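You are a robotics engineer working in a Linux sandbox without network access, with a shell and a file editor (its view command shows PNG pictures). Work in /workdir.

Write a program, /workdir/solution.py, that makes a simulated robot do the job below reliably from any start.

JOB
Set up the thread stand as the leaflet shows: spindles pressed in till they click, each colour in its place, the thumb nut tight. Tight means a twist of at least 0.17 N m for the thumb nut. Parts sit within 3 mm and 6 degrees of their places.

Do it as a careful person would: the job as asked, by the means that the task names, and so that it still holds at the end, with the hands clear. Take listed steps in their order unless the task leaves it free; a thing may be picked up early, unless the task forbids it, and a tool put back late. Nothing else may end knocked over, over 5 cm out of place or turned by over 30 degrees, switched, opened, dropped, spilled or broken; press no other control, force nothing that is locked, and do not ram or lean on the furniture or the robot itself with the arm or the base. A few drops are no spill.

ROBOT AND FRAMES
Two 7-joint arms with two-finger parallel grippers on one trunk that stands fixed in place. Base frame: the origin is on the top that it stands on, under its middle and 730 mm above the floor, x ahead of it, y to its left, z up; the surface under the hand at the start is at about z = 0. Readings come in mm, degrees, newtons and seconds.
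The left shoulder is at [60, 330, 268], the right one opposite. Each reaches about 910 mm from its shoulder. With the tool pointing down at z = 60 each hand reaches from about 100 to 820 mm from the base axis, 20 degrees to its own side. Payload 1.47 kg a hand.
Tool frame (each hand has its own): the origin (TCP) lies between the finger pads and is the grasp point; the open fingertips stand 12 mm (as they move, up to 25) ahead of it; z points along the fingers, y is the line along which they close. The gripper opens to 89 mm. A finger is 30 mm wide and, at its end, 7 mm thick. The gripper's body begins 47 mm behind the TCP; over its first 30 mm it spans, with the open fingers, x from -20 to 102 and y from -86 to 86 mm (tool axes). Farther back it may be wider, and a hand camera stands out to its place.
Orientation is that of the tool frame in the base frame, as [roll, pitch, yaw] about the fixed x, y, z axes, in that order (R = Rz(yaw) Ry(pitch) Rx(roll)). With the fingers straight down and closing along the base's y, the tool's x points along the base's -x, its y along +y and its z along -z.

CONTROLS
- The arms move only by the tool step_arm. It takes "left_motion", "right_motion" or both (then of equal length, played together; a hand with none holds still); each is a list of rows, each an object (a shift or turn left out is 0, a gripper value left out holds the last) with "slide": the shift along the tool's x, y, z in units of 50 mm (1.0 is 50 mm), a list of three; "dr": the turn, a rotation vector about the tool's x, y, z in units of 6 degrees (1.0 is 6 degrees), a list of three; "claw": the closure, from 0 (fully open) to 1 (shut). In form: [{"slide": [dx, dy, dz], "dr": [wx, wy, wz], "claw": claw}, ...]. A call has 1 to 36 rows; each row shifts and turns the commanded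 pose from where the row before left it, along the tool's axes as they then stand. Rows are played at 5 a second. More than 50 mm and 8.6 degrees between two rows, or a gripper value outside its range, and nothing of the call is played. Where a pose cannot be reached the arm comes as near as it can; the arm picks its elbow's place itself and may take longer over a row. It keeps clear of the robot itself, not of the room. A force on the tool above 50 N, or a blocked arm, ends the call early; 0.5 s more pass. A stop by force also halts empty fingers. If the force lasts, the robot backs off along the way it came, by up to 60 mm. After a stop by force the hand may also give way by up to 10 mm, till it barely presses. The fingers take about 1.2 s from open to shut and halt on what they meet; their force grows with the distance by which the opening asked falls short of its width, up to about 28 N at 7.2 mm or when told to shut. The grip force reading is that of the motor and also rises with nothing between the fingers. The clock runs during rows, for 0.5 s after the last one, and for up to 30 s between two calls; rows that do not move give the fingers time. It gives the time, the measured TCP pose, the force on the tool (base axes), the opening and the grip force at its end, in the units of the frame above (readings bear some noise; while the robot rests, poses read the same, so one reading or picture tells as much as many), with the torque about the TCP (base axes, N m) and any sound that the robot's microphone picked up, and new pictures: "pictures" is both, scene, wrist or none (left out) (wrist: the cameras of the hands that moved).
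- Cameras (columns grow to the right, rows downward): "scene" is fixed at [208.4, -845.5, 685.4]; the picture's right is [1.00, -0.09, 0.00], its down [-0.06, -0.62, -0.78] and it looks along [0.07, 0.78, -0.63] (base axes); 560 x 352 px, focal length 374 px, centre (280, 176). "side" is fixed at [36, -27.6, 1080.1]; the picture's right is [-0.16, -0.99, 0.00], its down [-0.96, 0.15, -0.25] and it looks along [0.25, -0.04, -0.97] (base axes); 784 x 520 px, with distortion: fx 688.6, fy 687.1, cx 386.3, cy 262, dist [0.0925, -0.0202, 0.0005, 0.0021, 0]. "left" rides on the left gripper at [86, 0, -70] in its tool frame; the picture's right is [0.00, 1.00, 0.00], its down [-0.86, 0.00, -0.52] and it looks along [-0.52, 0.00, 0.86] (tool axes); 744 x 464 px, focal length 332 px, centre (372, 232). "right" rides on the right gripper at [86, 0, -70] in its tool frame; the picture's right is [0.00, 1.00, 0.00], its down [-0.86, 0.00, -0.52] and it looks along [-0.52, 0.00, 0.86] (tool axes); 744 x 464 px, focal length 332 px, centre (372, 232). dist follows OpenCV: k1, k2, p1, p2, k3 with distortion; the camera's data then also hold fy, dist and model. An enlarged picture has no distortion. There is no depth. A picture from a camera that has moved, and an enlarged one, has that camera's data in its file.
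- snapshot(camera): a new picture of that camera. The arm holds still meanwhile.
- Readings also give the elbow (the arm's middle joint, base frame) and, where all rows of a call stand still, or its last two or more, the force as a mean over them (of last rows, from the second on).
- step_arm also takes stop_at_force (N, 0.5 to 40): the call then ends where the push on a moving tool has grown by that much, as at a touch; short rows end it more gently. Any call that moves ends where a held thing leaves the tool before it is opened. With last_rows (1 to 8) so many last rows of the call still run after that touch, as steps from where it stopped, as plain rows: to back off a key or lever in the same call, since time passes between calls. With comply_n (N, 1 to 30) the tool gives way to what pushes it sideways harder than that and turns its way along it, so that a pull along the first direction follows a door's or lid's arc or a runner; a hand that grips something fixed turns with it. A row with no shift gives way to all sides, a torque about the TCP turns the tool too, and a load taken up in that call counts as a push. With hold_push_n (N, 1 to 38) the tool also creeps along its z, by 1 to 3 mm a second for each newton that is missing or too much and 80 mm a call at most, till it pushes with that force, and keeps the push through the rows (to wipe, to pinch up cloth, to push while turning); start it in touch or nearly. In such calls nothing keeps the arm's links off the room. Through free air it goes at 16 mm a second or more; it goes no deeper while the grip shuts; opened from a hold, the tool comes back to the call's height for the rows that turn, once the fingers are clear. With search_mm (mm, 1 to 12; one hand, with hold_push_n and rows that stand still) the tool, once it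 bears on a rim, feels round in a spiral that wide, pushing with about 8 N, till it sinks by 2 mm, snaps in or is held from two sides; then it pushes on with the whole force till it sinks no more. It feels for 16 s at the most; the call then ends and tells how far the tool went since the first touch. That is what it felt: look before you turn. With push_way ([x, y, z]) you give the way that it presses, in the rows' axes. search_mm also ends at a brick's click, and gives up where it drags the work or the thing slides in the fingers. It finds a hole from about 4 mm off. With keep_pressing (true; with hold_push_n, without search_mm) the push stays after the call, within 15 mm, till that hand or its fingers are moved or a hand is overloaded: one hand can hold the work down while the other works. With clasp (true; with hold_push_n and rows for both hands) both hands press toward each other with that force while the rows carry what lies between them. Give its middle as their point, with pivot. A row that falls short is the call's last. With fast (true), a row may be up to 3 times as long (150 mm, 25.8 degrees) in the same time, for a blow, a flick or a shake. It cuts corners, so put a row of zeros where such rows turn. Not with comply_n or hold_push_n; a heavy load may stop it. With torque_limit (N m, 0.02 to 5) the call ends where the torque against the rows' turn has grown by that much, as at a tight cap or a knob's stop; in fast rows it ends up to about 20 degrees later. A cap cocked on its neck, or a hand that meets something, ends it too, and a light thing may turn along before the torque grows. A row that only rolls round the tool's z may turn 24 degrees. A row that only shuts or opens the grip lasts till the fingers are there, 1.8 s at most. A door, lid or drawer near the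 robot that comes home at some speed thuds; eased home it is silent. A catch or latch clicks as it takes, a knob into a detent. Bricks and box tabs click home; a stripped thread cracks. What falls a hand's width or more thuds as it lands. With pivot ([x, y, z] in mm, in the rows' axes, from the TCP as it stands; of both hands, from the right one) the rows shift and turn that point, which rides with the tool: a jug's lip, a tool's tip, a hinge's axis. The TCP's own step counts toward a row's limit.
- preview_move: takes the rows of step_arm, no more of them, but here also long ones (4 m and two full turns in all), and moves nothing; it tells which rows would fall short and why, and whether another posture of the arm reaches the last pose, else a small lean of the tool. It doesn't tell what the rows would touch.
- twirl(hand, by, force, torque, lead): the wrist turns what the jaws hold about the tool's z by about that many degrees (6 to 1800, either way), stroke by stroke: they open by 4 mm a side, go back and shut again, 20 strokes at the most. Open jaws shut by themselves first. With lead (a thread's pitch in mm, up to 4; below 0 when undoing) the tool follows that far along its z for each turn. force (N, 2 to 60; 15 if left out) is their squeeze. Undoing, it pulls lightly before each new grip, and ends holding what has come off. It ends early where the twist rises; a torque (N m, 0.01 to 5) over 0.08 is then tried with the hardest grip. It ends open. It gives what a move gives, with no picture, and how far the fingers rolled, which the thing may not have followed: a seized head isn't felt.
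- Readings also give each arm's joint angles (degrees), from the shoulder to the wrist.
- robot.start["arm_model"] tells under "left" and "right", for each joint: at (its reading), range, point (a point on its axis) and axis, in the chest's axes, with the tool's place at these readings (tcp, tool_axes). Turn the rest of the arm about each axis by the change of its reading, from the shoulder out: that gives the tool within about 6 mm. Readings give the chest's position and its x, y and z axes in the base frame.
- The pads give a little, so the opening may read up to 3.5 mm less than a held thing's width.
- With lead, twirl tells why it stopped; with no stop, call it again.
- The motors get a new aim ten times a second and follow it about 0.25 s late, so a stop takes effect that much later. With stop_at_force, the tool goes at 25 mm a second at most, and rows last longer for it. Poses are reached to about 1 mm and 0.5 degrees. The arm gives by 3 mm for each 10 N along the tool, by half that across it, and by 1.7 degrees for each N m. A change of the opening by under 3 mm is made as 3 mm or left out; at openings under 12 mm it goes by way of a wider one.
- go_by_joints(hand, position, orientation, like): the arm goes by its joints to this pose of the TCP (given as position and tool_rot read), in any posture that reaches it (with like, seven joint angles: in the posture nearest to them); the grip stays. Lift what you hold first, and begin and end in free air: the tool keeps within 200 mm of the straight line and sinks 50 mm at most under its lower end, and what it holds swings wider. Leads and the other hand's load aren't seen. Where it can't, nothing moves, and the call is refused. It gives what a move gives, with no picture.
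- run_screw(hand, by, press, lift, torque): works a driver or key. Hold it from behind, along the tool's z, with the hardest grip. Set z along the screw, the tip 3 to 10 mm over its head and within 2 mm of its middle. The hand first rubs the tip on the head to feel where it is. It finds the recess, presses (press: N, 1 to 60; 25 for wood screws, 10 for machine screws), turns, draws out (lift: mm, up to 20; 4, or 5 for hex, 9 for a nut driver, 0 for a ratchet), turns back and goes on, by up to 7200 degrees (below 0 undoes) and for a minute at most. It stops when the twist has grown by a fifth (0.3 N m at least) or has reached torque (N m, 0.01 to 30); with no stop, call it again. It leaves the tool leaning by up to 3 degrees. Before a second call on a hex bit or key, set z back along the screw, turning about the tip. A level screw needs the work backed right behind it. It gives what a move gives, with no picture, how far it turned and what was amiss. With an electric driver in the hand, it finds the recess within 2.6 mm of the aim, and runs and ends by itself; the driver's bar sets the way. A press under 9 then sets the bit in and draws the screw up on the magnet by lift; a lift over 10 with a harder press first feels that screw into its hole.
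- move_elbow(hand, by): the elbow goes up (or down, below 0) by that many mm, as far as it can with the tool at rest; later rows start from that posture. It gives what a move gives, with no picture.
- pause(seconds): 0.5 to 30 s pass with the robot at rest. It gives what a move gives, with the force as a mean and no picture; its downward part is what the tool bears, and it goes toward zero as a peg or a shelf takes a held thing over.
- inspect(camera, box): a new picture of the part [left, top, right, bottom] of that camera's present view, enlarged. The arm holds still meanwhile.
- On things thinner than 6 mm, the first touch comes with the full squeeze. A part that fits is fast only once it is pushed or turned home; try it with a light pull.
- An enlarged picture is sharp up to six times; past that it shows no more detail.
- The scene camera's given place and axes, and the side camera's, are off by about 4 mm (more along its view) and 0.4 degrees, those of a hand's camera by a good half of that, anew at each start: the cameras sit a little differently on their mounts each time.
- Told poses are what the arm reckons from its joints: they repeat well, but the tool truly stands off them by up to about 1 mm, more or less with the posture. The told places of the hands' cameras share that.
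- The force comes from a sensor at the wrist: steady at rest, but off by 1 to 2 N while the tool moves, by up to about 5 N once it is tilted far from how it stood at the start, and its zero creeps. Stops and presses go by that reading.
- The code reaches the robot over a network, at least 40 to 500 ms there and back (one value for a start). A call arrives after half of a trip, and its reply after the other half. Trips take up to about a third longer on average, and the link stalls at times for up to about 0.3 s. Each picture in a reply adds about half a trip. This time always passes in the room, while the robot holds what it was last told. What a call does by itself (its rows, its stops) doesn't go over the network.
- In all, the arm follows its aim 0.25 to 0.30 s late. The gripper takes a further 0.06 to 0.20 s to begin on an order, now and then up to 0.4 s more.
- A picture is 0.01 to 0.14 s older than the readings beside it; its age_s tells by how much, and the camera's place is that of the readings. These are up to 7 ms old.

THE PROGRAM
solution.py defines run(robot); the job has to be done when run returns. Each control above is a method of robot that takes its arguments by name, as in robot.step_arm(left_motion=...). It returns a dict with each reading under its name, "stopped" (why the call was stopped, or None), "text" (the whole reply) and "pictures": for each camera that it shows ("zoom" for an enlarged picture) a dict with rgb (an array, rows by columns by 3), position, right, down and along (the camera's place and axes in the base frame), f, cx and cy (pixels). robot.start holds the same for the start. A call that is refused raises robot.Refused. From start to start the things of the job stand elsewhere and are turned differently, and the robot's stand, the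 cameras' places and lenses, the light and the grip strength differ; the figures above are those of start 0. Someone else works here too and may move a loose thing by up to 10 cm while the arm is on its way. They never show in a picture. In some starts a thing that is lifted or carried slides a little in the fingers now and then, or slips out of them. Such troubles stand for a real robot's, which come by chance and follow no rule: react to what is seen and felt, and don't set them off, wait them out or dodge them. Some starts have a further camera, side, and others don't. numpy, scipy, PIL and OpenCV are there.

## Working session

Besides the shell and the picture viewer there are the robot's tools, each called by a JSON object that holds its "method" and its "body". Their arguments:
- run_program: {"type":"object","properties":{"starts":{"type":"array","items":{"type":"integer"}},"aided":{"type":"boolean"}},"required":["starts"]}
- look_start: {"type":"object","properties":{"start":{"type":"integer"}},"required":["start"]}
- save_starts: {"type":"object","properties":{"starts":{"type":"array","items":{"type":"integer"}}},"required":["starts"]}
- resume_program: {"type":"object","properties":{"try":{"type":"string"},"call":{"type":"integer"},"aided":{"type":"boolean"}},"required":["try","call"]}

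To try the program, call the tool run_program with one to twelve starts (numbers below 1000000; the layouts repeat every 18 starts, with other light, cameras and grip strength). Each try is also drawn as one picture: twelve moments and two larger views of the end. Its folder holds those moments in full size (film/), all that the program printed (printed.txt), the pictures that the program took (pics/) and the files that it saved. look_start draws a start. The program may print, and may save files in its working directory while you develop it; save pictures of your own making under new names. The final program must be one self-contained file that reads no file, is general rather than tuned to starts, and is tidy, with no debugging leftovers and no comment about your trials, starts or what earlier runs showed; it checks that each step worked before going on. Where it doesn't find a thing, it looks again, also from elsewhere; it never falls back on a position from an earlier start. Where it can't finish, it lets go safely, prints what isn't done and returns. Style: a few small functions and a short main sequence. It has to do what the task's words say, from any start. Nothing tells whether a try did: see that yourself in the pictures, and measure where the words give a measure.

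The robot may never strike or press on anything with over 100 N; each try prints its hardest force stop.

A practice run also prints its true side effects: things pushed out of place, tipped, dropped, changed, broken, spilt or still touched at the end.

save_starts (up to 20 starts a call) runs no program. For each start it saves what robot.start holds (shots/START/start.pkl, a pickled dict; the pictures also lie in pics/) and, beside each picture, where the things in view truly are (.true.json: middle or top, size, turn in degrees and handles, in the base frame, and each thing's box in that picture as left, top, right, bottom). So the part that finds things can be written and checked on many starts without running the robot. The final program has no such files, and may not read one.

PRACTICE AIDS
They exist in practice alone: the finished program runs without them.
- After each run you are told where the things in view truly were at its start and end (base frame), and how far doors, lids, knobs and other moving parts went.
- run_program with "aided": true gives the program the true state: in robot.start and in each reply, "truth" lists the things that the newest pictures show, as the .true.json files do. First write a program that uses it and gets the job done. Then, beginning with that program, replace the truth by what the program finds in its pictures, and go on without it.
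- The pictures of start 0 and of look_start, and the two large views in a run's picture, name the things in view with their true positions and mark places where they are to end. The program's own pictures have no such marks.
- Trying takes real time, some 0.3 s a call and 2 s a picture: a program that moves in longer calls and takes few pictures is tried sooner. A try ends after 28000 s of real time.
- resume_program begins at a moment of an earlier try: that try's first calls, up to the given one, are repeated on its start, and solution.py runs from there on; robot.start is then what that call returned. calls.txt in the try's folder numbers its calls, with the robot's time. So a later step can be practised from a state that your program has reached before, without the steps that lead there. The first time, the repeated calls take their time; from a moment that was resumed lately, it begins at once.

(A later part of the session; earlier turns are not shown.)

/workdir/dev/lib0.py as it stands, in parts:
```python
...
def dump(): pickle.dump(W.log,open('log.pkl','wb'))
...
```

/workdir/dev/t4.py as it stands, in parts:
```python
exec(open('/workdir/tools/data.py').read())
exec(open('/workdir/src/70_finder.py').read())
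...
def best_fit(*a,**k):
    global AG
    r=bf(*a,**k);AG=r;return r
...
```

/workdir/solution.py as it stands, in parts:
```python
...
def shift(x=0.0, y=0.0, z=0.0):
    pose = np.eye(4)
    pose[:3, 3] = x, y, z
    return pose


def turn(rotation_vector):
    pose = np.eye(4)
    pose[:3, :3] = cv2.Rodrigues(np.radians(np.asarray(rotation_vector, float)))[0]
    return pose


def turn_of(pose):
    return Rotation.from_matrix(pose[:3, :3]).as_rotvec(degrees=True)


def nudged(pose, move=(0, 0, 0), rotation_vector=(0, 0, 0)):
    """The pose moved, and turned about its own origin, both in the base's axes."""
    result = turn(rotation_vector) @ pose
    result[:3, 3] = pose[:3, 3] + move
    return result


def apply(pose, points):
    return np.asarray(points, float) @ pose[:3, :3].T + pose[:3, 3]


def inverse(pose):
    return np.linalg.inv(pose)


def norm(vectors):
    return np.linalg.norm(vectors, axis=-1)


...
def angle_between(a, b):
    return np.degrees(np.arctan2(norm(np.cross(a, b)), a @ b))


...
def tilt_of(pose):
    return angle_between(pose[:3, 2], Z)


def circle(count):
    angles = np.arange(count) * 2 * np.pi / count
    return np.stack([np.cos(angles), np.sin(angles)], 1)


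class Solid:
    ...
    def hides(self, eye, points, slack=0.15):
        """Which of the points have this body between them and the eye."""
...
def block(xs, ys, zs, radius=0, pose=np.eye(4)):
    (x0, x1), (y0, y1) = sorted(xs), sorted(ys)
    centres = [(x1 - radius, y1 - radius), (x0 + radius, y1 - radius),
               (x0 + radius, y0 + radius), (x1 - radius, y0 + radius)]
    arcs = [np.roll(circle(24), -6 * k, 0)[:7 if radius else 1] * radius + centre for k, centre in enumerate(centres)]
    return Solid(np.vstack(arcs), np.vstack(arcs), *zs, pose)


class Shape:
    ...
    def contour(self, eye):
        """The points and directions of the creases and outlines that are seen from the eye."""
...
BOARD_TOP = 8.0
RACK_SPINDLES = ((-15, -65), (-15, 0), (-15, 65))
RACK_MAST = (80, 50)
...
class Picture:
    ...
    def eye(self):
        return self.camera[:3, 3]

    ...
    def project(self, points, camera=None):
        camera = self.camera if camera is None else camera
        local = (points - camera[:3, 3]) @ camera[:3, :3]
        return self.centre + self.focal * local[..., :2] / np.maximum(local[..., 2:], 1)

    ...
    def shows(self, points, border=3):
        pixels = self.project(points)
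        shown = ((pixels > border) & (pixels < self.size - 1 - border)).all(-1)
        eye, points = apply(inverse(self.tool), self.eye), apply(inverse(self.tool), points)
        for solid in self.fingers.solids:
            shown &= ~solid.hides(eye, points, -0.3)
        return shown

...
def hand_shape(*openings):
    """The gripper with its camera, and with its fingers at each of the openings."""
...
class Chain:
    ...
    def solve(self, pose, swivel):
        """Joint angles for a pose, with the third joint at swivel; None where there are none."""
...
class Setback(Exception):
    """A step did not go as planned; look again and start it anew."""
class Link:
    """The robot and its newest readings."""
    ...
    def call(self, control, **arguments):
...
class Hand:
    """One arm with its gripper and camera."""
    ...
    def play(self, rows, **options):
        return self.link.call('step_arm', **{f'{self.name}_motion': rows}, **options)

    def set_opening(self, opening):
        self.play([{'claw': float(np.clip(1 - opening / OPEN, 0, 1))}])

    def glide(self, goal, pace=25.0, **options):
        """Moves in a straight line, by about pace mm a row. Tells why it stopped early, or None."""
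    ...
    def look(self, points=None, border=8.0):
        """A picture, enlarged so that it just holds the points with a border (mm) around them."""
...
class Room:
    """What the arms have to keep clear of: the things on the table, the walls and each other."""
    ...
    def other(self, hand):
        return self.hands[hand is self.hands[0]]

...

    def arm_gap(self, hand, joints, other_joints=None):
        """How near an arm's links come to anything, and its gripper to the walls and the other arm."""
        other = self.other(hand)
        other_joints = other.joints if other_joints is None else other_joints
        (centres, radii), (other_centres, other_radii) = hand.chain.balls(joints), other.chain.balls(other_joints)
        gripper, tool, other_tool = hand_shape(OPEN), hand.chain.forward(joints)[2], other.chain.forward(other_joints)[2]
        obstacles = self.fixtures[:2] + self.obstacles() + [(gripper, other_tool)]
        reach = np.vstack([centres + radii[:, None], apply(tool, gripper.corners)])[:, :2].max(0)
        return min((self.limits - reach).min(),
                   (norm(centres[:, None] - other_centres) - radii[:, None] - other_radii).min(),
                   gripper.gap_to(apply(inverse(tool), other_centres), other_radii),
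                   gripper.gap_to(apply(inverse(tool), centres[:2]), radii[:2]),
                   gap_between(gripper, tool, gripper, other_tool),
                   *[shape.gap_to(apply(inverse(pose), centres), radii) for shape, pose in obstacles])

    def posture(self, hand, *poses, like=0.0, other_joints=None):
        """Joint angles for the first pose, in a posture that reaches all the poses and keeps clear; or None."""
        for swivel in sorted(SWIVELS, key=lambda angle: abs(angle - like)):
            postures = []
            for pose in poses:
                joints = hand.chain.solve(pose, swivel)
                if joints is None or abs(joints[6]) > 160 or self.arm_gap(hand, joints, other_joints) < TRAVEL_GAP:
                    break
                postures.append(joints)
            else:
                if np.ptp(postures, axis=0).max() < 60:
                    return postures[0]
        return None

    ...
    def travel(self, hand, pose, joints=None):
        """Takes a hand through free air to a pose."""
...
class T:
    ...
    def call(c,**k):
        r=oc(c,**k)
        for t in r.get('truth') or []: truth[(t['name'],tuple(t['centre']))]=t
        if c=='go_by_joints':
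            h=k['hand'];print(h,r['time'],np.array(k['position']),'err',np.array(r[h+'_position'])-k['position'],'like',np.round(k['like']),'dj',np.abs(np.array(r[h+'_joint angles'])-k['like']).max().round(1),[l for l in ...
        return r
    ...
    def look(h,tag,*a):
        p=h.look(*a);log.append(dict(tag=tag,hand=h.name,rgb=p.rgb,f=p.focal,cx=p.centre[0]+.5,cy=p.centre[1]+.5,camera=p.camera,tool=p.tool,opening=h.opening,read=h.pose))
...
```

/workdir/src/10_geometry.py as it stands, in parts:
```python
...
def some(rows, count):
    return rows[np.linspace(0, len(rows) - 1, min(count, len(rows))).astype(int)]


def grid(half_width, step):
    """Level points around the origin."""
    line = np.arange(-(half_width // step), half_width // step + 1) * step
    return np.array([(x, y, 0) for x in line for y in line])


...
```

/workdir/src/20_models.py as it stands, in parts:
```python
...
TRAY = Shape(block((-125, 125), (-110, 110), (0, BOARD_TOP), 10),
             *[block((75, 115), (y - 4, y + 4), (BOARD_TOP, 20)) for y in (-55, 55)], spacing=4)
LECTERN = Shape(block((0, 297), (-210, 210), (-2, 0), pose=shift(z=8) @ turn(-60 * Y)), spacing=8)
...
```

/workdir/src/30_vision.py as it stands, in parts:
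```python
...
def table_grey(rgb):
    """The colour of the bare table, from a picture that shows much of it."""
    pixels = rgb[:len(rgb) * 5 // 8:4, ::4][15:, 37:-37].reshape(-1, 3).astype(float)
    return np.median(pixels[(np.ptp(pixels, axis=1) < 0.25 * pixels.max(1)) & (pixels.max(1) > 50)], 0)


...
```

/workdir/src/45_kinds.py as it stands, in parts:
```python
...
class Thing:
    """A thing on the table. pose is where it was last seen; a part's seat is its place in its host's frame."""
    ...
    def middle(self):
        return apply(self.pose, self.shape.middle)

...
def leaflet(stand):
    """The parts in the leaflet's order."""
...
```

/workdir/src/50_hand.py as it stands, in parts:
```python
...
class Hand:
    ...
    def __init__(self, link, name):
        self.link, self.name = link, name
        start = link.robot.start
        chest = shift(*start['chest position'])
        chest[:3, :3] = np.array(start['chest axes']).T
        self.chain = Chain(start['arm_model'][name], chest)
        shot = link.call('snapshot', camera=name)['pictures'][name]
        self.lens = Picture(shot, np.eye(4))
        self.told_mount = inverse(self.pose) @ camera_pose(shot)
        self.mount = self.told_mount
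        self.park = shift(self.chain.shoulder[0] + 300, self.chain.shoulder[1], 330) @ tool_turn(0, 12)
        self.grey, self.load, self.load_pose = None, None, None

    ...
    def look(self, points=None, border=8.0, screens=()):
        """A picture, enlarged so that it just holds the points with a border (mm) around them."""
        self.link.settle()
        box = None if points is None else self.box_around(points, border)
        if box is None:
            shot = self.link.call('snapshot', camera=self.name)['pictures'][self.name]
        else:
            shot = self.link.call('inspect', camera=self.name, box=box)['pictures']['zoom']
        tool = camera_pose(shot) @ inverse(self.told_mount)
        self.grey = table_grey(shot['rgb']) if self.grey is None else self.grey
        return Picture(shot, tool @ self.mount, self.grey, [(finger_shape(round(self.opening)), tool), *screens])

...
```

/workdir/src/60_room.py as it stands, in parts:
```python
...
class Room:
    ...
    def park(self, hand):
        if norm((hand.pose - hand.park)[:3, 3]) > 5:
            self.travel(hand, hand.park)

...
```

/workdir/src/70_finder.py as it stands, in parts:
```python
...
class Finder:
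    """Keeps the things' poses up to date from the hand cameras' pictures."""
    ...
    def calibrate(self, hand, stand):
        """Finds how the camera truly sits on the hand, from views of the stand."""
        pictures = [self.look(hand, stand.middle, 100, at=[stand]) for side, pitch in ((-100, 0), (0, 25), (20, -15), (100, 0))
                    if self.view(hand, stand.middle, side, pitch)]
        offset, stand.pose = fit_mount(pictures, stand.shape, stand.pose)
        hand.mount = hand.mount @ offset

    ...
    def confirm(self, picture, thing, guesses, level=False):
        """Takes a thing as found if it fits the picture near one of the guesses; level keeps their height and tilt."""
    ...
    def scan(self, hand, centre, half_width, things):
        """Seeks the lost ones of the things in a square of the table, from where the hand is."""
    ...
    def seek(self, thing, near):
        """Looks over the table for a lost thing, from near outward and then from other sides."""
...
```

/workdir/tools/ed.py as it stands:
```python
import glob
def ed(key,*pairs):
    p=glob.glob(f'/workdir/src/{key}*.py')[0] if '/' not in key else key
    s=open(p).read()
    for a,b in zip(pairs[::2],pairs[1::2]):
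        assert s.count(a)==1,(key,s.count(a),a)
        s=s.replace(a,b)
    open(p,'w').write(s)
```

View /workdir/view/b.png

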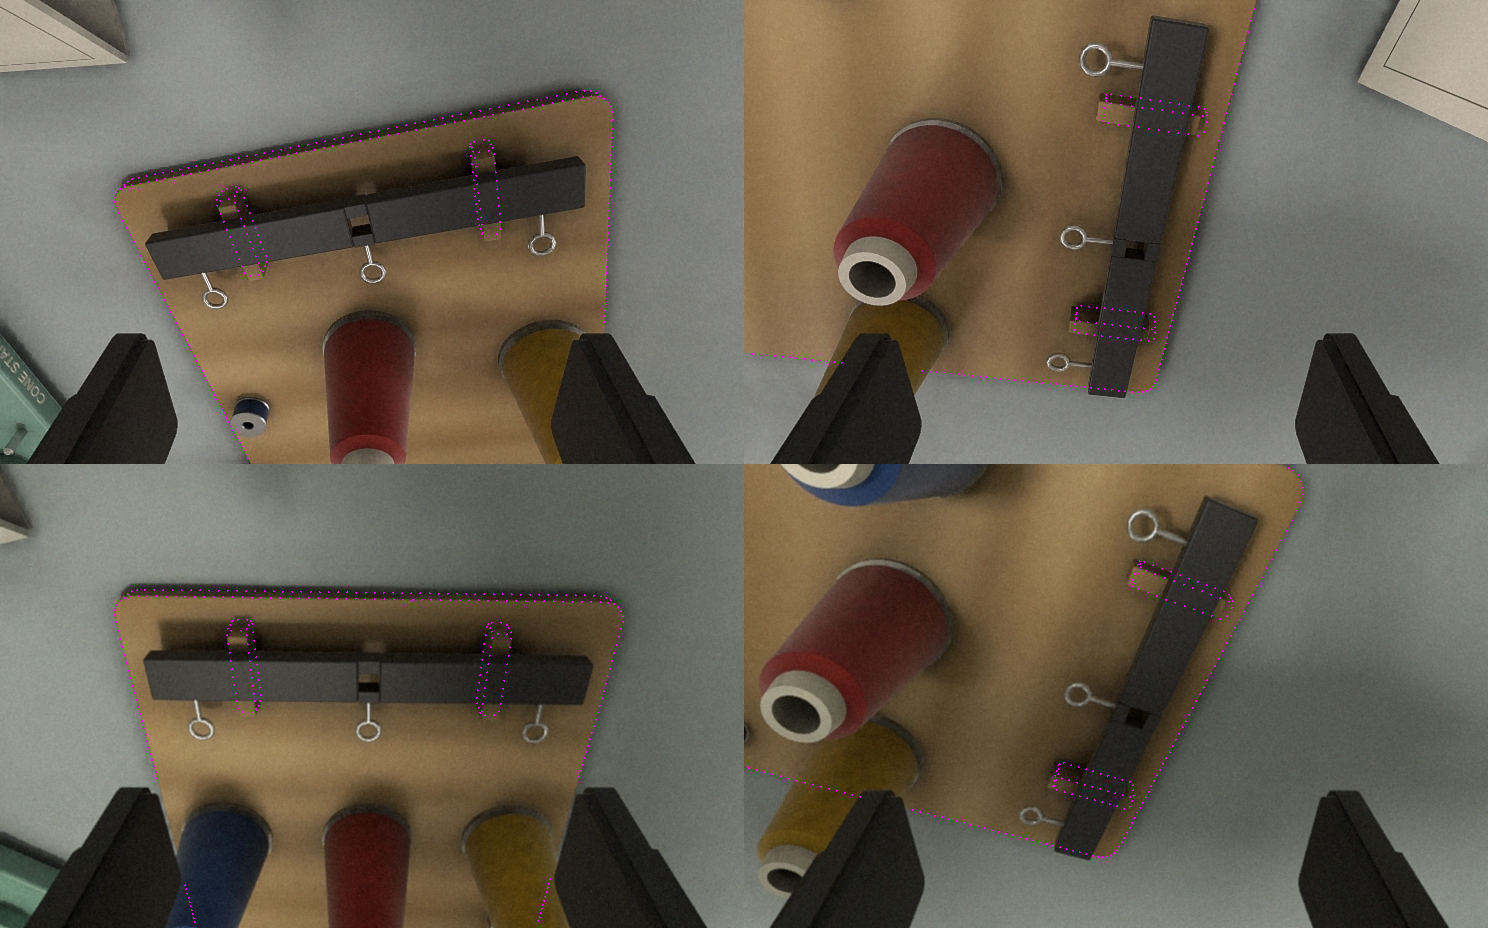

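```bash
cd /workdir && cat > src/80_planner.py <<'E'


# ------------------------------------------------------------------ choosing a grip

ROOMY, TIGHT = 6.0, 1.0
LIFT, HOVER = 50.0, 16.0
TAKE_PLAY, LEAVE_PLAY = 12, 7


@dataclass
class Stance:
    """A part's pose for taking or leaving it, the arm's joints above it and the room that the hand has there."""
    pose: np.ndarray
    joints: np.ndarray
    gap: float


@dataclass
class Plan:
    hand: Hand
    grip: np.ndarray
    take: Stance
    leave: Stance


def spins(kind):
    return [turn(Z * 360 * k / kind.turns) for k in range(kind.turns)]


def standoff(part, grip):
    """How far the tool stands back from a grip when its fingers are well clear of the part."""
    return 50 - apply(inverse(grip), part.shape.corners)[:, 2].min()


def best_stance(room, hand, part, poses, grip, opening, path, least):
    """Of a part's poses, the one that leaves the hand most room along a path (a function of the tool's pose)."""
    def twist(pose):
        tool = pose @ grip
        return angle_between(np.cross(Z, tool[:3, 1]), (tool[:3, 3] - hand.chain.shoulder) * (X + Y))

    best, shape = None, hand_shape(part.kind.width, opening)
    for pose in sorted((pose for pose in poses if (pose @ grip)[2, 2] < 0.3), key=twist):
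        tools, gap = path(pose @ grip), ROOMY
        for tool in tools[::-1]:
            gap = min(gap, room.gap(shape, tool, but=[part])) if gap > least else gap
        if gap > least and room.gap(shape, pose @ grip, but=[part]) > TIGHT:
            gap -= 4 * room.hidden_share(apply(pose, some(part.shape.feelers, 40)), (tools[0] @ hand.mount)[:3, 3], part)
            joints = room.posture(hand, tools[0], tools[1], pose @ grip, parked=True) if gap > least else None
            if joints is not None:
                best, least = Stance(pose, joints, gap), gap + 0.5
    return best


def plan_move(room, part, goals, entry):
    """The handiest way to take a part and bring it down on one of the goals, from entry above it; or None."""
    def cost(choice):
        hand, grip = choice
        return 0.05 * angle_between(grip[:3, 2], -Z) + 0.003 * abs(part.middle[1] - hand.chain.shoulder[1])

    def take_path(tool):
        backs = np.linspace(standoff(part, grip), 5, 4)
        return [tool @ shift(z=-backs[0]), nudged(tool, LIFT * Z), *[tool @ shift(z=-back) for back in backs[1:]]]

    def leave_path(tool):
        return [nudged(tool, height * Z) for height in np.linspace(entry + HOVER, 5, 5)]

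    best, best_worth, kind = None, -np.inf, part.kind
    starts = [part.pose @ spin for spin in spins(kind)]
    for hand, grip in sorted(product(room.hands, kind.grips), key=cost):
        least = max(TIGHT, best_worth + cost((hand, grip)) + 0.5)
        if least < ROOMY:
            take = best_stance(room, hand, part, starts, grip, kind.width + TAKE_PLAY, take_path, least)
            leave = take and best_stance(room, hand, part, goals, grip, kind.width + LEAVE_PLAY, leave_path, least)
            if leave:
                best, best_worth = Plan(hand, grip, take, leave), min(take.gap, leave.gap) - cost((hand, grip))
    return best
E
cat > src/90_job.py <<'E'


# ------------------------------------------------------------------ the job

class Job:
    def __init__(self, robot):
        self.link = Link(robot)
        self.hands = [Hand(self.link, 'left'), Hand(self.link, 'right')]
        self.stand, self.lectern = Thing('stand', STANDS, 'green'), Thing('leaflet', LECTERNS, 'paper')
        self.rack, self.tray = Thing('rack', RACKS, 'wood'), Thing('tray', TRAYS, 'wood')
        self.parts = leaflet(self.stand)
        self.room = Room(self.hands, [self.lectern, self.stand, self.rack, self.tray, *self.parts])
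        self.finder = Finder(self.room)

    def survey(self):
        room, finder = self.room, self.finder
        for hand in self.hands[::-1]:
            if hand.pose[2, 3] < hand.park[2, 3] - 10:
                hand.glide(nudged(hand.pose, Z * (hand.park - hand.pose)[2, 3]))
            room.park(hand)
            hand.grey = table_grey(hand.look().rgb)
        for hand, board in zip(self.hands, (self.rack, self.tray)):
            hand.glide(hand.park @ turn(30 * Y))
            finder.scan(hand, np.array([550, 0, 0]), 220, [self.lectern])
            hand.glide(hand.park)
            finder.scan(hand, np.array([330, 0.6 * hand.park[1, 3], 0]), 290, [self.stand, board])
        room.limits = np.array([self.lectern.pose[0, 3] + 195, max(room.limits[1], self.rack.pose[1, 3] + 285)])
        picture = finder.look(self.hands[0], apply(self.rack.pose, grid(100, 100)) + 100 * Z, 50)
        for part, at in zip((part for part in self.parts if part.colour == 'steel'), (*RACK_SPINDLES, RACK_MAST)):
            part.pose = self.rack.pose @ shift(*at, BOARD_TOP)
            finder.confirm(picture, part, [part.pose], level=True)
        for hand, board in zip(self.hands, (self.rack, self.tray)):
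            finder.calibrate(hand, self.stand)
            room.park(hand)
            finder.confirm(finder.look(hand, board.corners, at=[board]), board, [board.pose], level=True)
            mine = [part for part in self.parts[::-1] if (part.kind in (HOLDERS, NUTS)) == (board is self.rack)]
            finder.scan(hand, board.middle, 190, [part for part in mine if part.colour != 'steel'])
        for part in self.parts:
            finder.seek(part, (self.tray if part.kind in (BOBBINS, CONES, BARS) else self.rack).middle)

    def take(self, part, plan):
        hand, kind, room = plan.hand, part.kind, self.room
        back = standoff(part, plan.grip)
        room.park(room.other(hand))
        hand.set_opening(kind.width + TAKE_PLAY)
        room.travel(hand, plan.take.pose @ plan.grip @ shift(z=-back), plan.take.joints)
        part.lost = True
        racked = part.colour == 'steel' and tilt_of(part.pose) < 10
        if not self.finder.confirm(self.finder.look(hand, part.corners), part, [plan.take.pose], level=racked):
            raise Setback(f'the {part.name} is not where it was')
        tool = part.pose @ plan.grip
        hand.glide(tool @ shift(z=15 - back))
        if hand.glide(tool, pace=4, stop_at_force=5):
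            if norm((hand.pose - tool)[:3, 3]) > 3:
                hand.glide(tool @ shift(z=-back))
                raise Setback(f'the fingers met something beside the {part.name}')
            hand.glide(hand.pose @ shift(z=-1.5))
        hand.set_opening(0)
        if abs(hand.opening + 1.5 - kind.width) > 4.5:
            hand.set_opening(kind.width + TAKE_PLAY)
            hand.glide(tool @ shift(z=-back))
            raise Setback(f'the fingers missed the {part.name}')
        hand.load, hand.load_pose = part, inverse(hand.pose) @ part.pose
        hand.load_pose[1, 3] = 0
        hand.glide(nudged(hand.pose, LIFT * Z), pace=8)

    def measure_load(self, hand, picture):
        part = hand.load
        if hand.opening < part.kind.width - 6:
            hand.load, part.lost = None, True
            raise Setback(f'the {part.name} slipped out of the fingers')
        tool = picture.camera @ inverse(hand.mount)
        pose, agreement = best_fit([picture], part.shape, [tool @ hand.load_pose], [0.7, 0.2, 2, 0.3, 2, 0.3], (1.2, 3),
                                   about=tool @ shift(z=15))
        hand.load_pose = inverse(tool) @ pose

    def put(self, part, plan):
        hand, kind, host = plan.hand, part.kind, part.host
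        seat = inverse(host.pose) @ plan.leave.pose

        def tool_at(height):
            return host.pose @ seat @ shift(z=height) @ inverse(hand.load_pose)

        self.room.travel(hand, tool_at(kind.entry + HOVER), plan.leave.joints)
        held = hand.pose @ hand.load_pose
        points = np.vstack([apply(held, part.shape.corners), apply(part.place, grid(22, 22) + kind.entry * Z)])
        close = self.finder.look(hand, points, 5, at=[host])
        self.measure_load(hand, close)
        pictures = [close, self.finder.look(hand, host.corners, at=[host])]
        for picture in pictures:
            picture.screens.append((part.shape, hand.pose @ hand.load_pose))
        host.pose, agreement = best_fit(pictures, host.shape, [host.pose], [3, 3, 0.5, 0.1, 0.1, 2], (1.5, 4))
        hand.glide(tool_at(kind.entry + 4), pace=5)
        hand.glide(tool_at(-15), pace=3, stop_at_force=5)
        height = (inverse(part.place) @ hand.pose @ hand.load_pose)[2, 3]
        print(part.name, 'height', height)
        if height > kind.entry - 3:
            hand.play([{}] * 5, hold_push_n=8, search_mm=4)
            hand.glide(nudged(hand.pose, -height * Z), pace=3, stop_at_force=5)
            print(part.name, 'height after search', (inverse(part.place) @ hand.pose @ hand.load_pose)[2, 3])
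        if kind is SPINDLES:
            hand.play([{}] * 10, hold_push_n=38)
            print(part.name, 'height after press', (inverse(part.place) @ hand.pose @ hand.load_pose)[2, 3])
        if kind is NUTS:
            for _ in range(3):
                reply = self.link.call('twirl', hand=hand.name, by=1800, force=15, torque=0.25, lead=1)
                if reply['stopped']:
                    break
        part.pose, hand.load = hand.pose @ hand.load_pose, None
        hand.set_opening(kind.width + LEAVE_PLAY)
        hand.glide(nudged(hand.pose, max(kind.entry + HOVER, standoff(part, plan.grip)) * Z), pace=12)
        picture = self.finder.look(hand, part.corners, at=[part])
        part.pose, agreement = best_fit([picture], part.shape, [part.pose], [0.5, 0.5, 3, 2, 2, 2], (1.5, 4))
        print(part.name, 'ends at', (inverse(part.place) @ part.pose)[:3, 3], tilt_of(part.pose), agreement)
        part.done = True

    def fit(self, part):
        for _ in range(3):
            try:
                if part.lost:
                    self.finder.seek(part, part.middle)
                plan = plan_move(self.room, part, [part.place @ spin for spin in spins(part.kind)], part.kind.entry)
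                if plan is None:
                    print(f'no grip brings the {part.name} to its place')
                    return
                self.take(part, plan)
                self.put(part, plan)
                return
            except Setback as setback:
                print(setback)


def run(robot):
    job = Job(robot)
    job.survey()
    for part in job.parts:
        job.fit(part)
    for hand in job.hands:
        job.room.park(hand)
E
python - <<'E'
import sys;sys.path.insert(0,'/workdir/tools')
from ed import ed
ed('20','block((75, 115), (y - 4, y + 4)','block((74, 113), (y - 4.5, y + 4.5)')
ed('50',"        self.grey = table_grey(shot['rgb']) if self.grey is None else self.grey\n","",
"        self.grey, self.load","        self.park_joints = self.chain.solve(self.park, 0)\n        self.grey, self.load")
ed('60','def arm_gap(self, hand, joints, other_joints=None):','def arm_gap(self, hand, joints, parked=False):',
'other.joints if other_joints is None else other_joints','other.park_joints if parked else other.joints',
'like=0.0, other_joints=None):','like=0.0, parked=False):','self.arm_gap(hand, joints, other_joints)','self.arm_gap(hand, joints, parked)',
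'''    def arm_gap(''','''    def hidden_share(self, points, eye, but):
        """The share of the points that other parts hide from the eye."""
        hidden = np.zeros(len(points), bool)
        for thing in self.things:
            if thing.pose is not None and thing.host and thing is not but:
                hidden |= thing.shape.hides(apply(inverse(thing.pose), eye), apply(inverse(thing.pose), points))
        return hidden.mean()

    def arm_gap(''')
E
cat > dev/debug.py <<'E'


# ================= DEBUG (dev builds only)
import time as _t,pickle as _pk,traceback as _tb,builtins as _b
np.set_printoptions(precision=1,suppress=True,linewidth=190)
_f=open('log.txt','w');_N=[0];_T=[0];_NAME={}
def _log(*a): _f.write('%6.1f '%_T[0]+' '.join(('%.2f'%x if isinstance(x,(float,np.floating)) else str(x)) for x in a)+'\n');_f.flush()
def print(*a):
    _log('PRINT',*a)
def _pp(p): return '%s t%.1f y%.0f'%(p[:3,3],tilt_of(p),np.degrees(np.arctan2(p[1,0],p[0,0])))
def _wrap(owner,name):
    def deco(w):
        f=getattr(owner,name) if owner else globals()[name]
        g=lambda *a,**k:w(f,*a,**k)
        setattr(owner,name,g) if owner else globals().__setitem__(name,g)
    return deco
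_SKIP=('time:','left_','right_','chest')
@_wrap(Link,'call')
def _(f,s,c,**k):
    r=f(s,c,**k)
    if 'time' in r:
        _T[0]=r['time'];h=k.get('hand') or ('left' if 'left_motion' in k else 'right')
        extra=[l for l in r['text'].split('\n') if l and not l.startswith(_SKIP) and 'joints allow' not in l]
        if c!='pause' or len(extra)>1:
            rows=k.get(h+'_motion',[])
            _log('  ',c,h,len(rows),{a:b for a,b in k.items() if a not in('hand','position','orientation','like') and 'motion' not in a} or '',np.array(r[h+'_position']),'F',np.array(r[h+'_force']),'T',r[h+'_wrist_torque'],'o',r[h+'_opening'],np.round(k['like']) if 'like' in k else '',' | '.join(extra))
    return r
def _overlay(pic,shape,pose,fn):
    im=pic.rgb[:,:,::-1].copy()
    pts,_=shape.contour(apply(inverse(pose),pic.eye));pts=apply(pose,pts);pts=pts[pic.shows(pts)]
    for u,v in pic.project(pts): cv2.circle(im,(int(round(u*16)),int(round(v*16))),16,(255,0,255),-1,cv2.LINE_8,4)
    cv2.imwrite(fn,im,[cv2.IMWRITE_JPEG_QUALITY,85])
for _k,_v in list(globals().items()):
    if isinstance(_v,Shape): _NAME[id(_v)]=_k
@_wrap(None,'best_fit')
def _(f,pics,shape,guesses,*a,**k):
    pose,ag=f(pics,shape,guesses,*a,**k);_N[0]+=1;n=_NAME.get(id(shape),'x')
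    for i,p in enumerate(pics): _overlay(p,shape,pose,'f%03d_%s_%d.jpg'%(_N[0],n,i))
    _log('  fit',_N[0],n,'ag',ag,_pp(pose),'moved',pose[:3,3]-guesses[0][:3,3],'turned',turn_of(pose@inverse(guesses[0])))
    return pose,ag
@_wrap(Finder,'confirm')
def _(f,s,pic,thing,*a,**k):
    r=f(s,pic,thing,*a,**k);_log(' confirm',thing.name,r,_pp(thing.pose) if r else '');return r
@_wrap(None,'search')
def _(f,pic,thing,c,hw,*a,**k):
    t=_t.process_time();r=f(pic,thing,c,hw,*a,**k)
    if hw>60:_log('  search',thing.name,c,'%.1fs'%(_t.process_time()-t),*([r[0][0],_pp(r[0][1])] if r else []))
    return r
@_wrap(None,'fit_mount')
def _(f,*a,**k):
    r=f(*a,**k);_log(' mount',len(a[0]),r[0][:3,3],turn_of(r[0]).round(2).tolist(),_pp(r[1]));return r
@_wrap(None,'plan_move')
def _(f,room,part,*a,**k):
    t=_t.process_time();p=f(room,part,*a,**k)
    _log('PLAN',part.name,_pp(part.pose),'%.1fs'%(_t.process_time()-t),*([p.hand.name,'pitch %.0f'%np.degrees(np.arctan2(p.grip[2,0],-p.grip[2,2])),inverse(p.grip)[:3,3],'gaps',p.take.gap,p.leave.gap,np.round(p.take.joints),np.round(p.leave.joints)] if p else ['NONE']))
    return p
_JOB=[]
@_wrap(Job,'survey')
def _(f,s):
    _JOB.append(s);f(s)
    _pk.dump(dict(start={k:v for k,v in s.link.robot.start.items() if k!='pictures'},poses=[t.pose for t in s.room.things],mounts=[h.mount for h in s.hands],limits=s.room.limits,grey=[h.grey for h in s.hands]),open('survey.pkl','wb'))
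@_wrap(None,'run')
def _(f,robot):
    try: f(robot)
    except Exception: _log(_tb.format_exc());_b.print(_tb.format_exc()[-500:])
    _log('END cpu',_t.process_time())
E
cat > build.sh <<'E'
#!/bin/sh
# ./build.sh [extra files]: no argument = final build
cd /workdir && cat src/*.py "$@" > solution.py && python -c "import solution" && wc -l solution.py
E
chmod +x build.sh; ./build.sh dev/debug.py; python - <<'E'
import time,sys
sys.path.insert(0,'/workdir')
import solution as S
for k in 'BOBBINS SPINDLES HOLDERS CONES MASTS BARS NUTS'.split():
    t=time.time();K=getattr(S,k);print(k,[round(S.np.degrees(S.np.arctan2(g[2,0],-g[2,2]))) for g in K.grips][:40],len(K.rests),round(time.time()-t,1))
E
```

```text
1280 solution.py
BOBBINS [0, 0, 0, 0, 0, 0, 15, 15, 15, 15, 15, 15, -15, -15, -15, -15, -15, -15, 30, 30, 30, 30, 30, 30, -30, -30, -30, -30, -30, -30, 45, 45, 45, 45, 45, 45, -45, -45, -45, -45] 37 0.1
SPINDLES [0, 15, -15, 30, -30, 45, -45, 60, -60, 75, 90, -90, 115] 67 0.1
HOLDERS [0, 0, 0, 15, 15, 15, -15, -15, -15, 30, 30, 30, -30, -30, -30, 45, 45, 45, -45, -45, -45, 60, 60, 60, -60, -60, -60, 75, 75, 75, 90, 90, 90, -90, -90, -90, 115, 115, 115] 46 0.1
CONES [0, 15, -15, 30, -30, 45, -45, 60, -60, 75, 90, -90, 115] 60 0.1
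MASTS [0, 15, -15, 30, -30, 45, -45, 60, -60, 75, 90, -90, 115] 100 0.0
BARS [0, 0, 15, 15, -15, -15, 30, 30, -30, -30, 45, 45, -45, -45, 60, 60, -60, -60] 152 0.1
NUTS [0, 15, -15, 30, -30, 45, -45, 60, -60, 75, 90, -90, 115] 43 0.0
```

{"method": "run_program", "body": {"starts": [26,0]}}

```text
start 26: the program ran to its end; ended at 40 s after 23 calls; force stops 0; side effects: none; picture: runs/007_start26/film.png
truly, at the start (base frame, mm): thread stand base middle [311.0, 24.0, 25.0], turned 3.0 degrees; cone holder middle [351.0, 375.0, 25.0], turned -7.0 degrees; red thread cone middle [311.0, -258.0, 47.0], turned -165.0 degrees; cone holder middle [267.0, 220.0, 25.0], turned 53.0 degrees; yellow thread cone middle [290.0, -359.0, 47.0], turned -60.0 degrees; cone holder middle [368.0, 171.0, 21.0], turned 91.0 degrees; blue thread cone middle [355.0, -183.0, 47.0], turned -76.0 degrees; red bobbin middle [222.0, -357.0, 14.0], turned -113.0 degrees; blue bobbin middle [246.0, -185.0, 14.0], turned 146.0 degrees; mast middle [405.0, 340.0, 107.0], turned -90.0 degrees; thread guide bar middle [425.0, -272.0, 25.0], turned -89.0 degrees; spindle middle [310.0, 355.0, 58.0], turned -90.0 degrees; spindle middle [310.0, 290.0, 58.0], turned -90.0 degrees; spindle middle [310.0, 225.0, 58.0], turned -90.0 degrees; thumb nut middle [366.0, 232.0, 19.0], turned 8.0 degrees; leaflet middle [580.0, 15.0, 133.0], turned -90.0 degrees
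truly, at the end (base frame, mm): thread stand base middle [311.0, 24.0, 25.0], turned 3.0 degrees; cone holder middle [351.0, 375.0, 25.0], turned -7.0 degrees; red thread cone middle [311.0, -258.0, 47.0], turned -165.0 degrees; cone holder middle [267.0, 220.0, 25.0], turned 53.0 degrees; yellow thread cone middle [290.0, -359.0, 47.0], turned -60.0 degrees; cone holder middle [368.0, 171.0, 21.0], turned 91.0 degrees; blue thread cone middle [355.0, -183.0, 47.0], turned -76.0 degrees; red bobbin middle [222.0, -357.0, 14.0], turned -113.0 degrees; blue bobbin middle [246.0, -185.0, 14.0], turned 146.0 degrees; mast middle [405.0, 340.0, 107.0], turned -90.0 degrees; thread guide bar middle [425.0, -272.0, 25.0], turned -89.0 degrees; spindle middle [310.0, 355.0, 58.0], turned -90.0 degrees; spindle middle [310.0, 290.0, 58.0], turned -90.0 degrees; spindle middle [310.0, 225.0, 58.0], turned -90.0 degrees; thumb nut middle [366.0, 232.0, 19.0], turned 8.0 degrees; parts board middle [325.0, 290.0, 21.0], turned -90.0 degrees
ine 1210, in run
    job.survey()
    ~~~~~~~~~~^^
  File "solution.py", line 1228, in <lambda>
    g=lambda *a,**k:w(f,*a,**k)
                    ~^^^^^^^^^^
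  File "solution.py", line 1274, in _
    _JOB.append(s);f(s)
                   ~^^^
  File "solution.py", line 1102, in survey
    room.limits = np.array([self.lectern.pose[0, 3] + 195, max(room.limits[1], self.rack.pose[1, 3] + 285)])
                            ~~~~~~~~~~~~~~~~~^^^^^^
TypeError: 'NoneType' object is not subscriptable

start 0: the program ran to its end; ended at 587 s after 292 calls; force stops 0; side effects: none; picture: runs/007_start0/film.png
truly, at the start (base frame, mm): thread stand base middle [315.0, -98.0, 25.0], turned 9.0 degrees; cone holder middle [374.0, 68.0, 21.0], turned -92.0 degrees; red thread cone middle [321.0, -353.0, 47.0], turned 18.0 degrees; cone holder middle [424.0, 161.0, 25.0], turned 49.0 degrees; yellow thread cone middle [307.0, -447.0, 47.0], turned -84.0 degrees; cone holder middle [247.0, 234.0, 25.0], turned -112.0 degrees; blue thread cone middle [189.0, -266.0, 45.0], turned -175.0 degrees; red bobbin middle [188.0, -436.0, 11.0], turned 166.0 degrees; blue bobbin middle [278.0, -280.0, 14.0], turned 57.0 degrees; mast middle [405.0, 240.0, 107.0], turned -90.0 degrees; thread guide bar middle [397.0, -359.0, 25.0], turned -84.0 degrees; spindle middle [310.0, 255.0, 58.0], turned -90.0 degrees; spindle middle [310.0, 190.0, 58.0], turned -90.0 degrees; spindle middle [310.0, 125.0, 58.0], turned -90.0 degrees; thumb nut middle [362.0, 287.0, 19.0], turned -64.0 degrees; leaflet middle [577.0, -63.0, 133.0], turned -91.0 degrees
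truly, at the end (base frame, mm): thread stand base middle [352.0, -60.0, 25.0], turned -6.0 degrees; cone holder middle [401.0, -198.0, 14.0], turned 164.0 degrees; red thread cone middle [214.0, -177.0, 20.0], turned -156.0 degrees; cone holder middle [388.0, -78.0, 39.0], turned -1.0 degrees; yellow thread cone middle [313.0, -113.0, 61.0], turned 0.0 degrees; cone holder middle [247.0, 234.0, 25.0], turned -112.0 degrees; blue thread cone middle [366.0, -180.0, 20.0], turned 108.0 degrees; red bobbin middle [188.0, -436.0, 11.0], turned 166.0 degrees; blue bobbin middle [278.0, -280.0, 14.0], turned 57.0 degrees; mast middle [360.0, 42.0, 22.0], turned 153.0 degrees; thread guide bar middle [397.0, -359.0, 25.0], turned -84.0 degrees; spindle middle [407.0, -146.0, 18.0], turned 40.0 degrees; spindle middle [313.0, -52.0, 24.0], turned -177.0 degrees; spindle middle [276.0, -63.0, 70.0], turned -126.0 degrees; thumb nut middle [362.0, 287.0, 19.0], turned -64.0 degrees; parts board middle [313.0, -368.0, 10.0], turned -84.0 degrees
```

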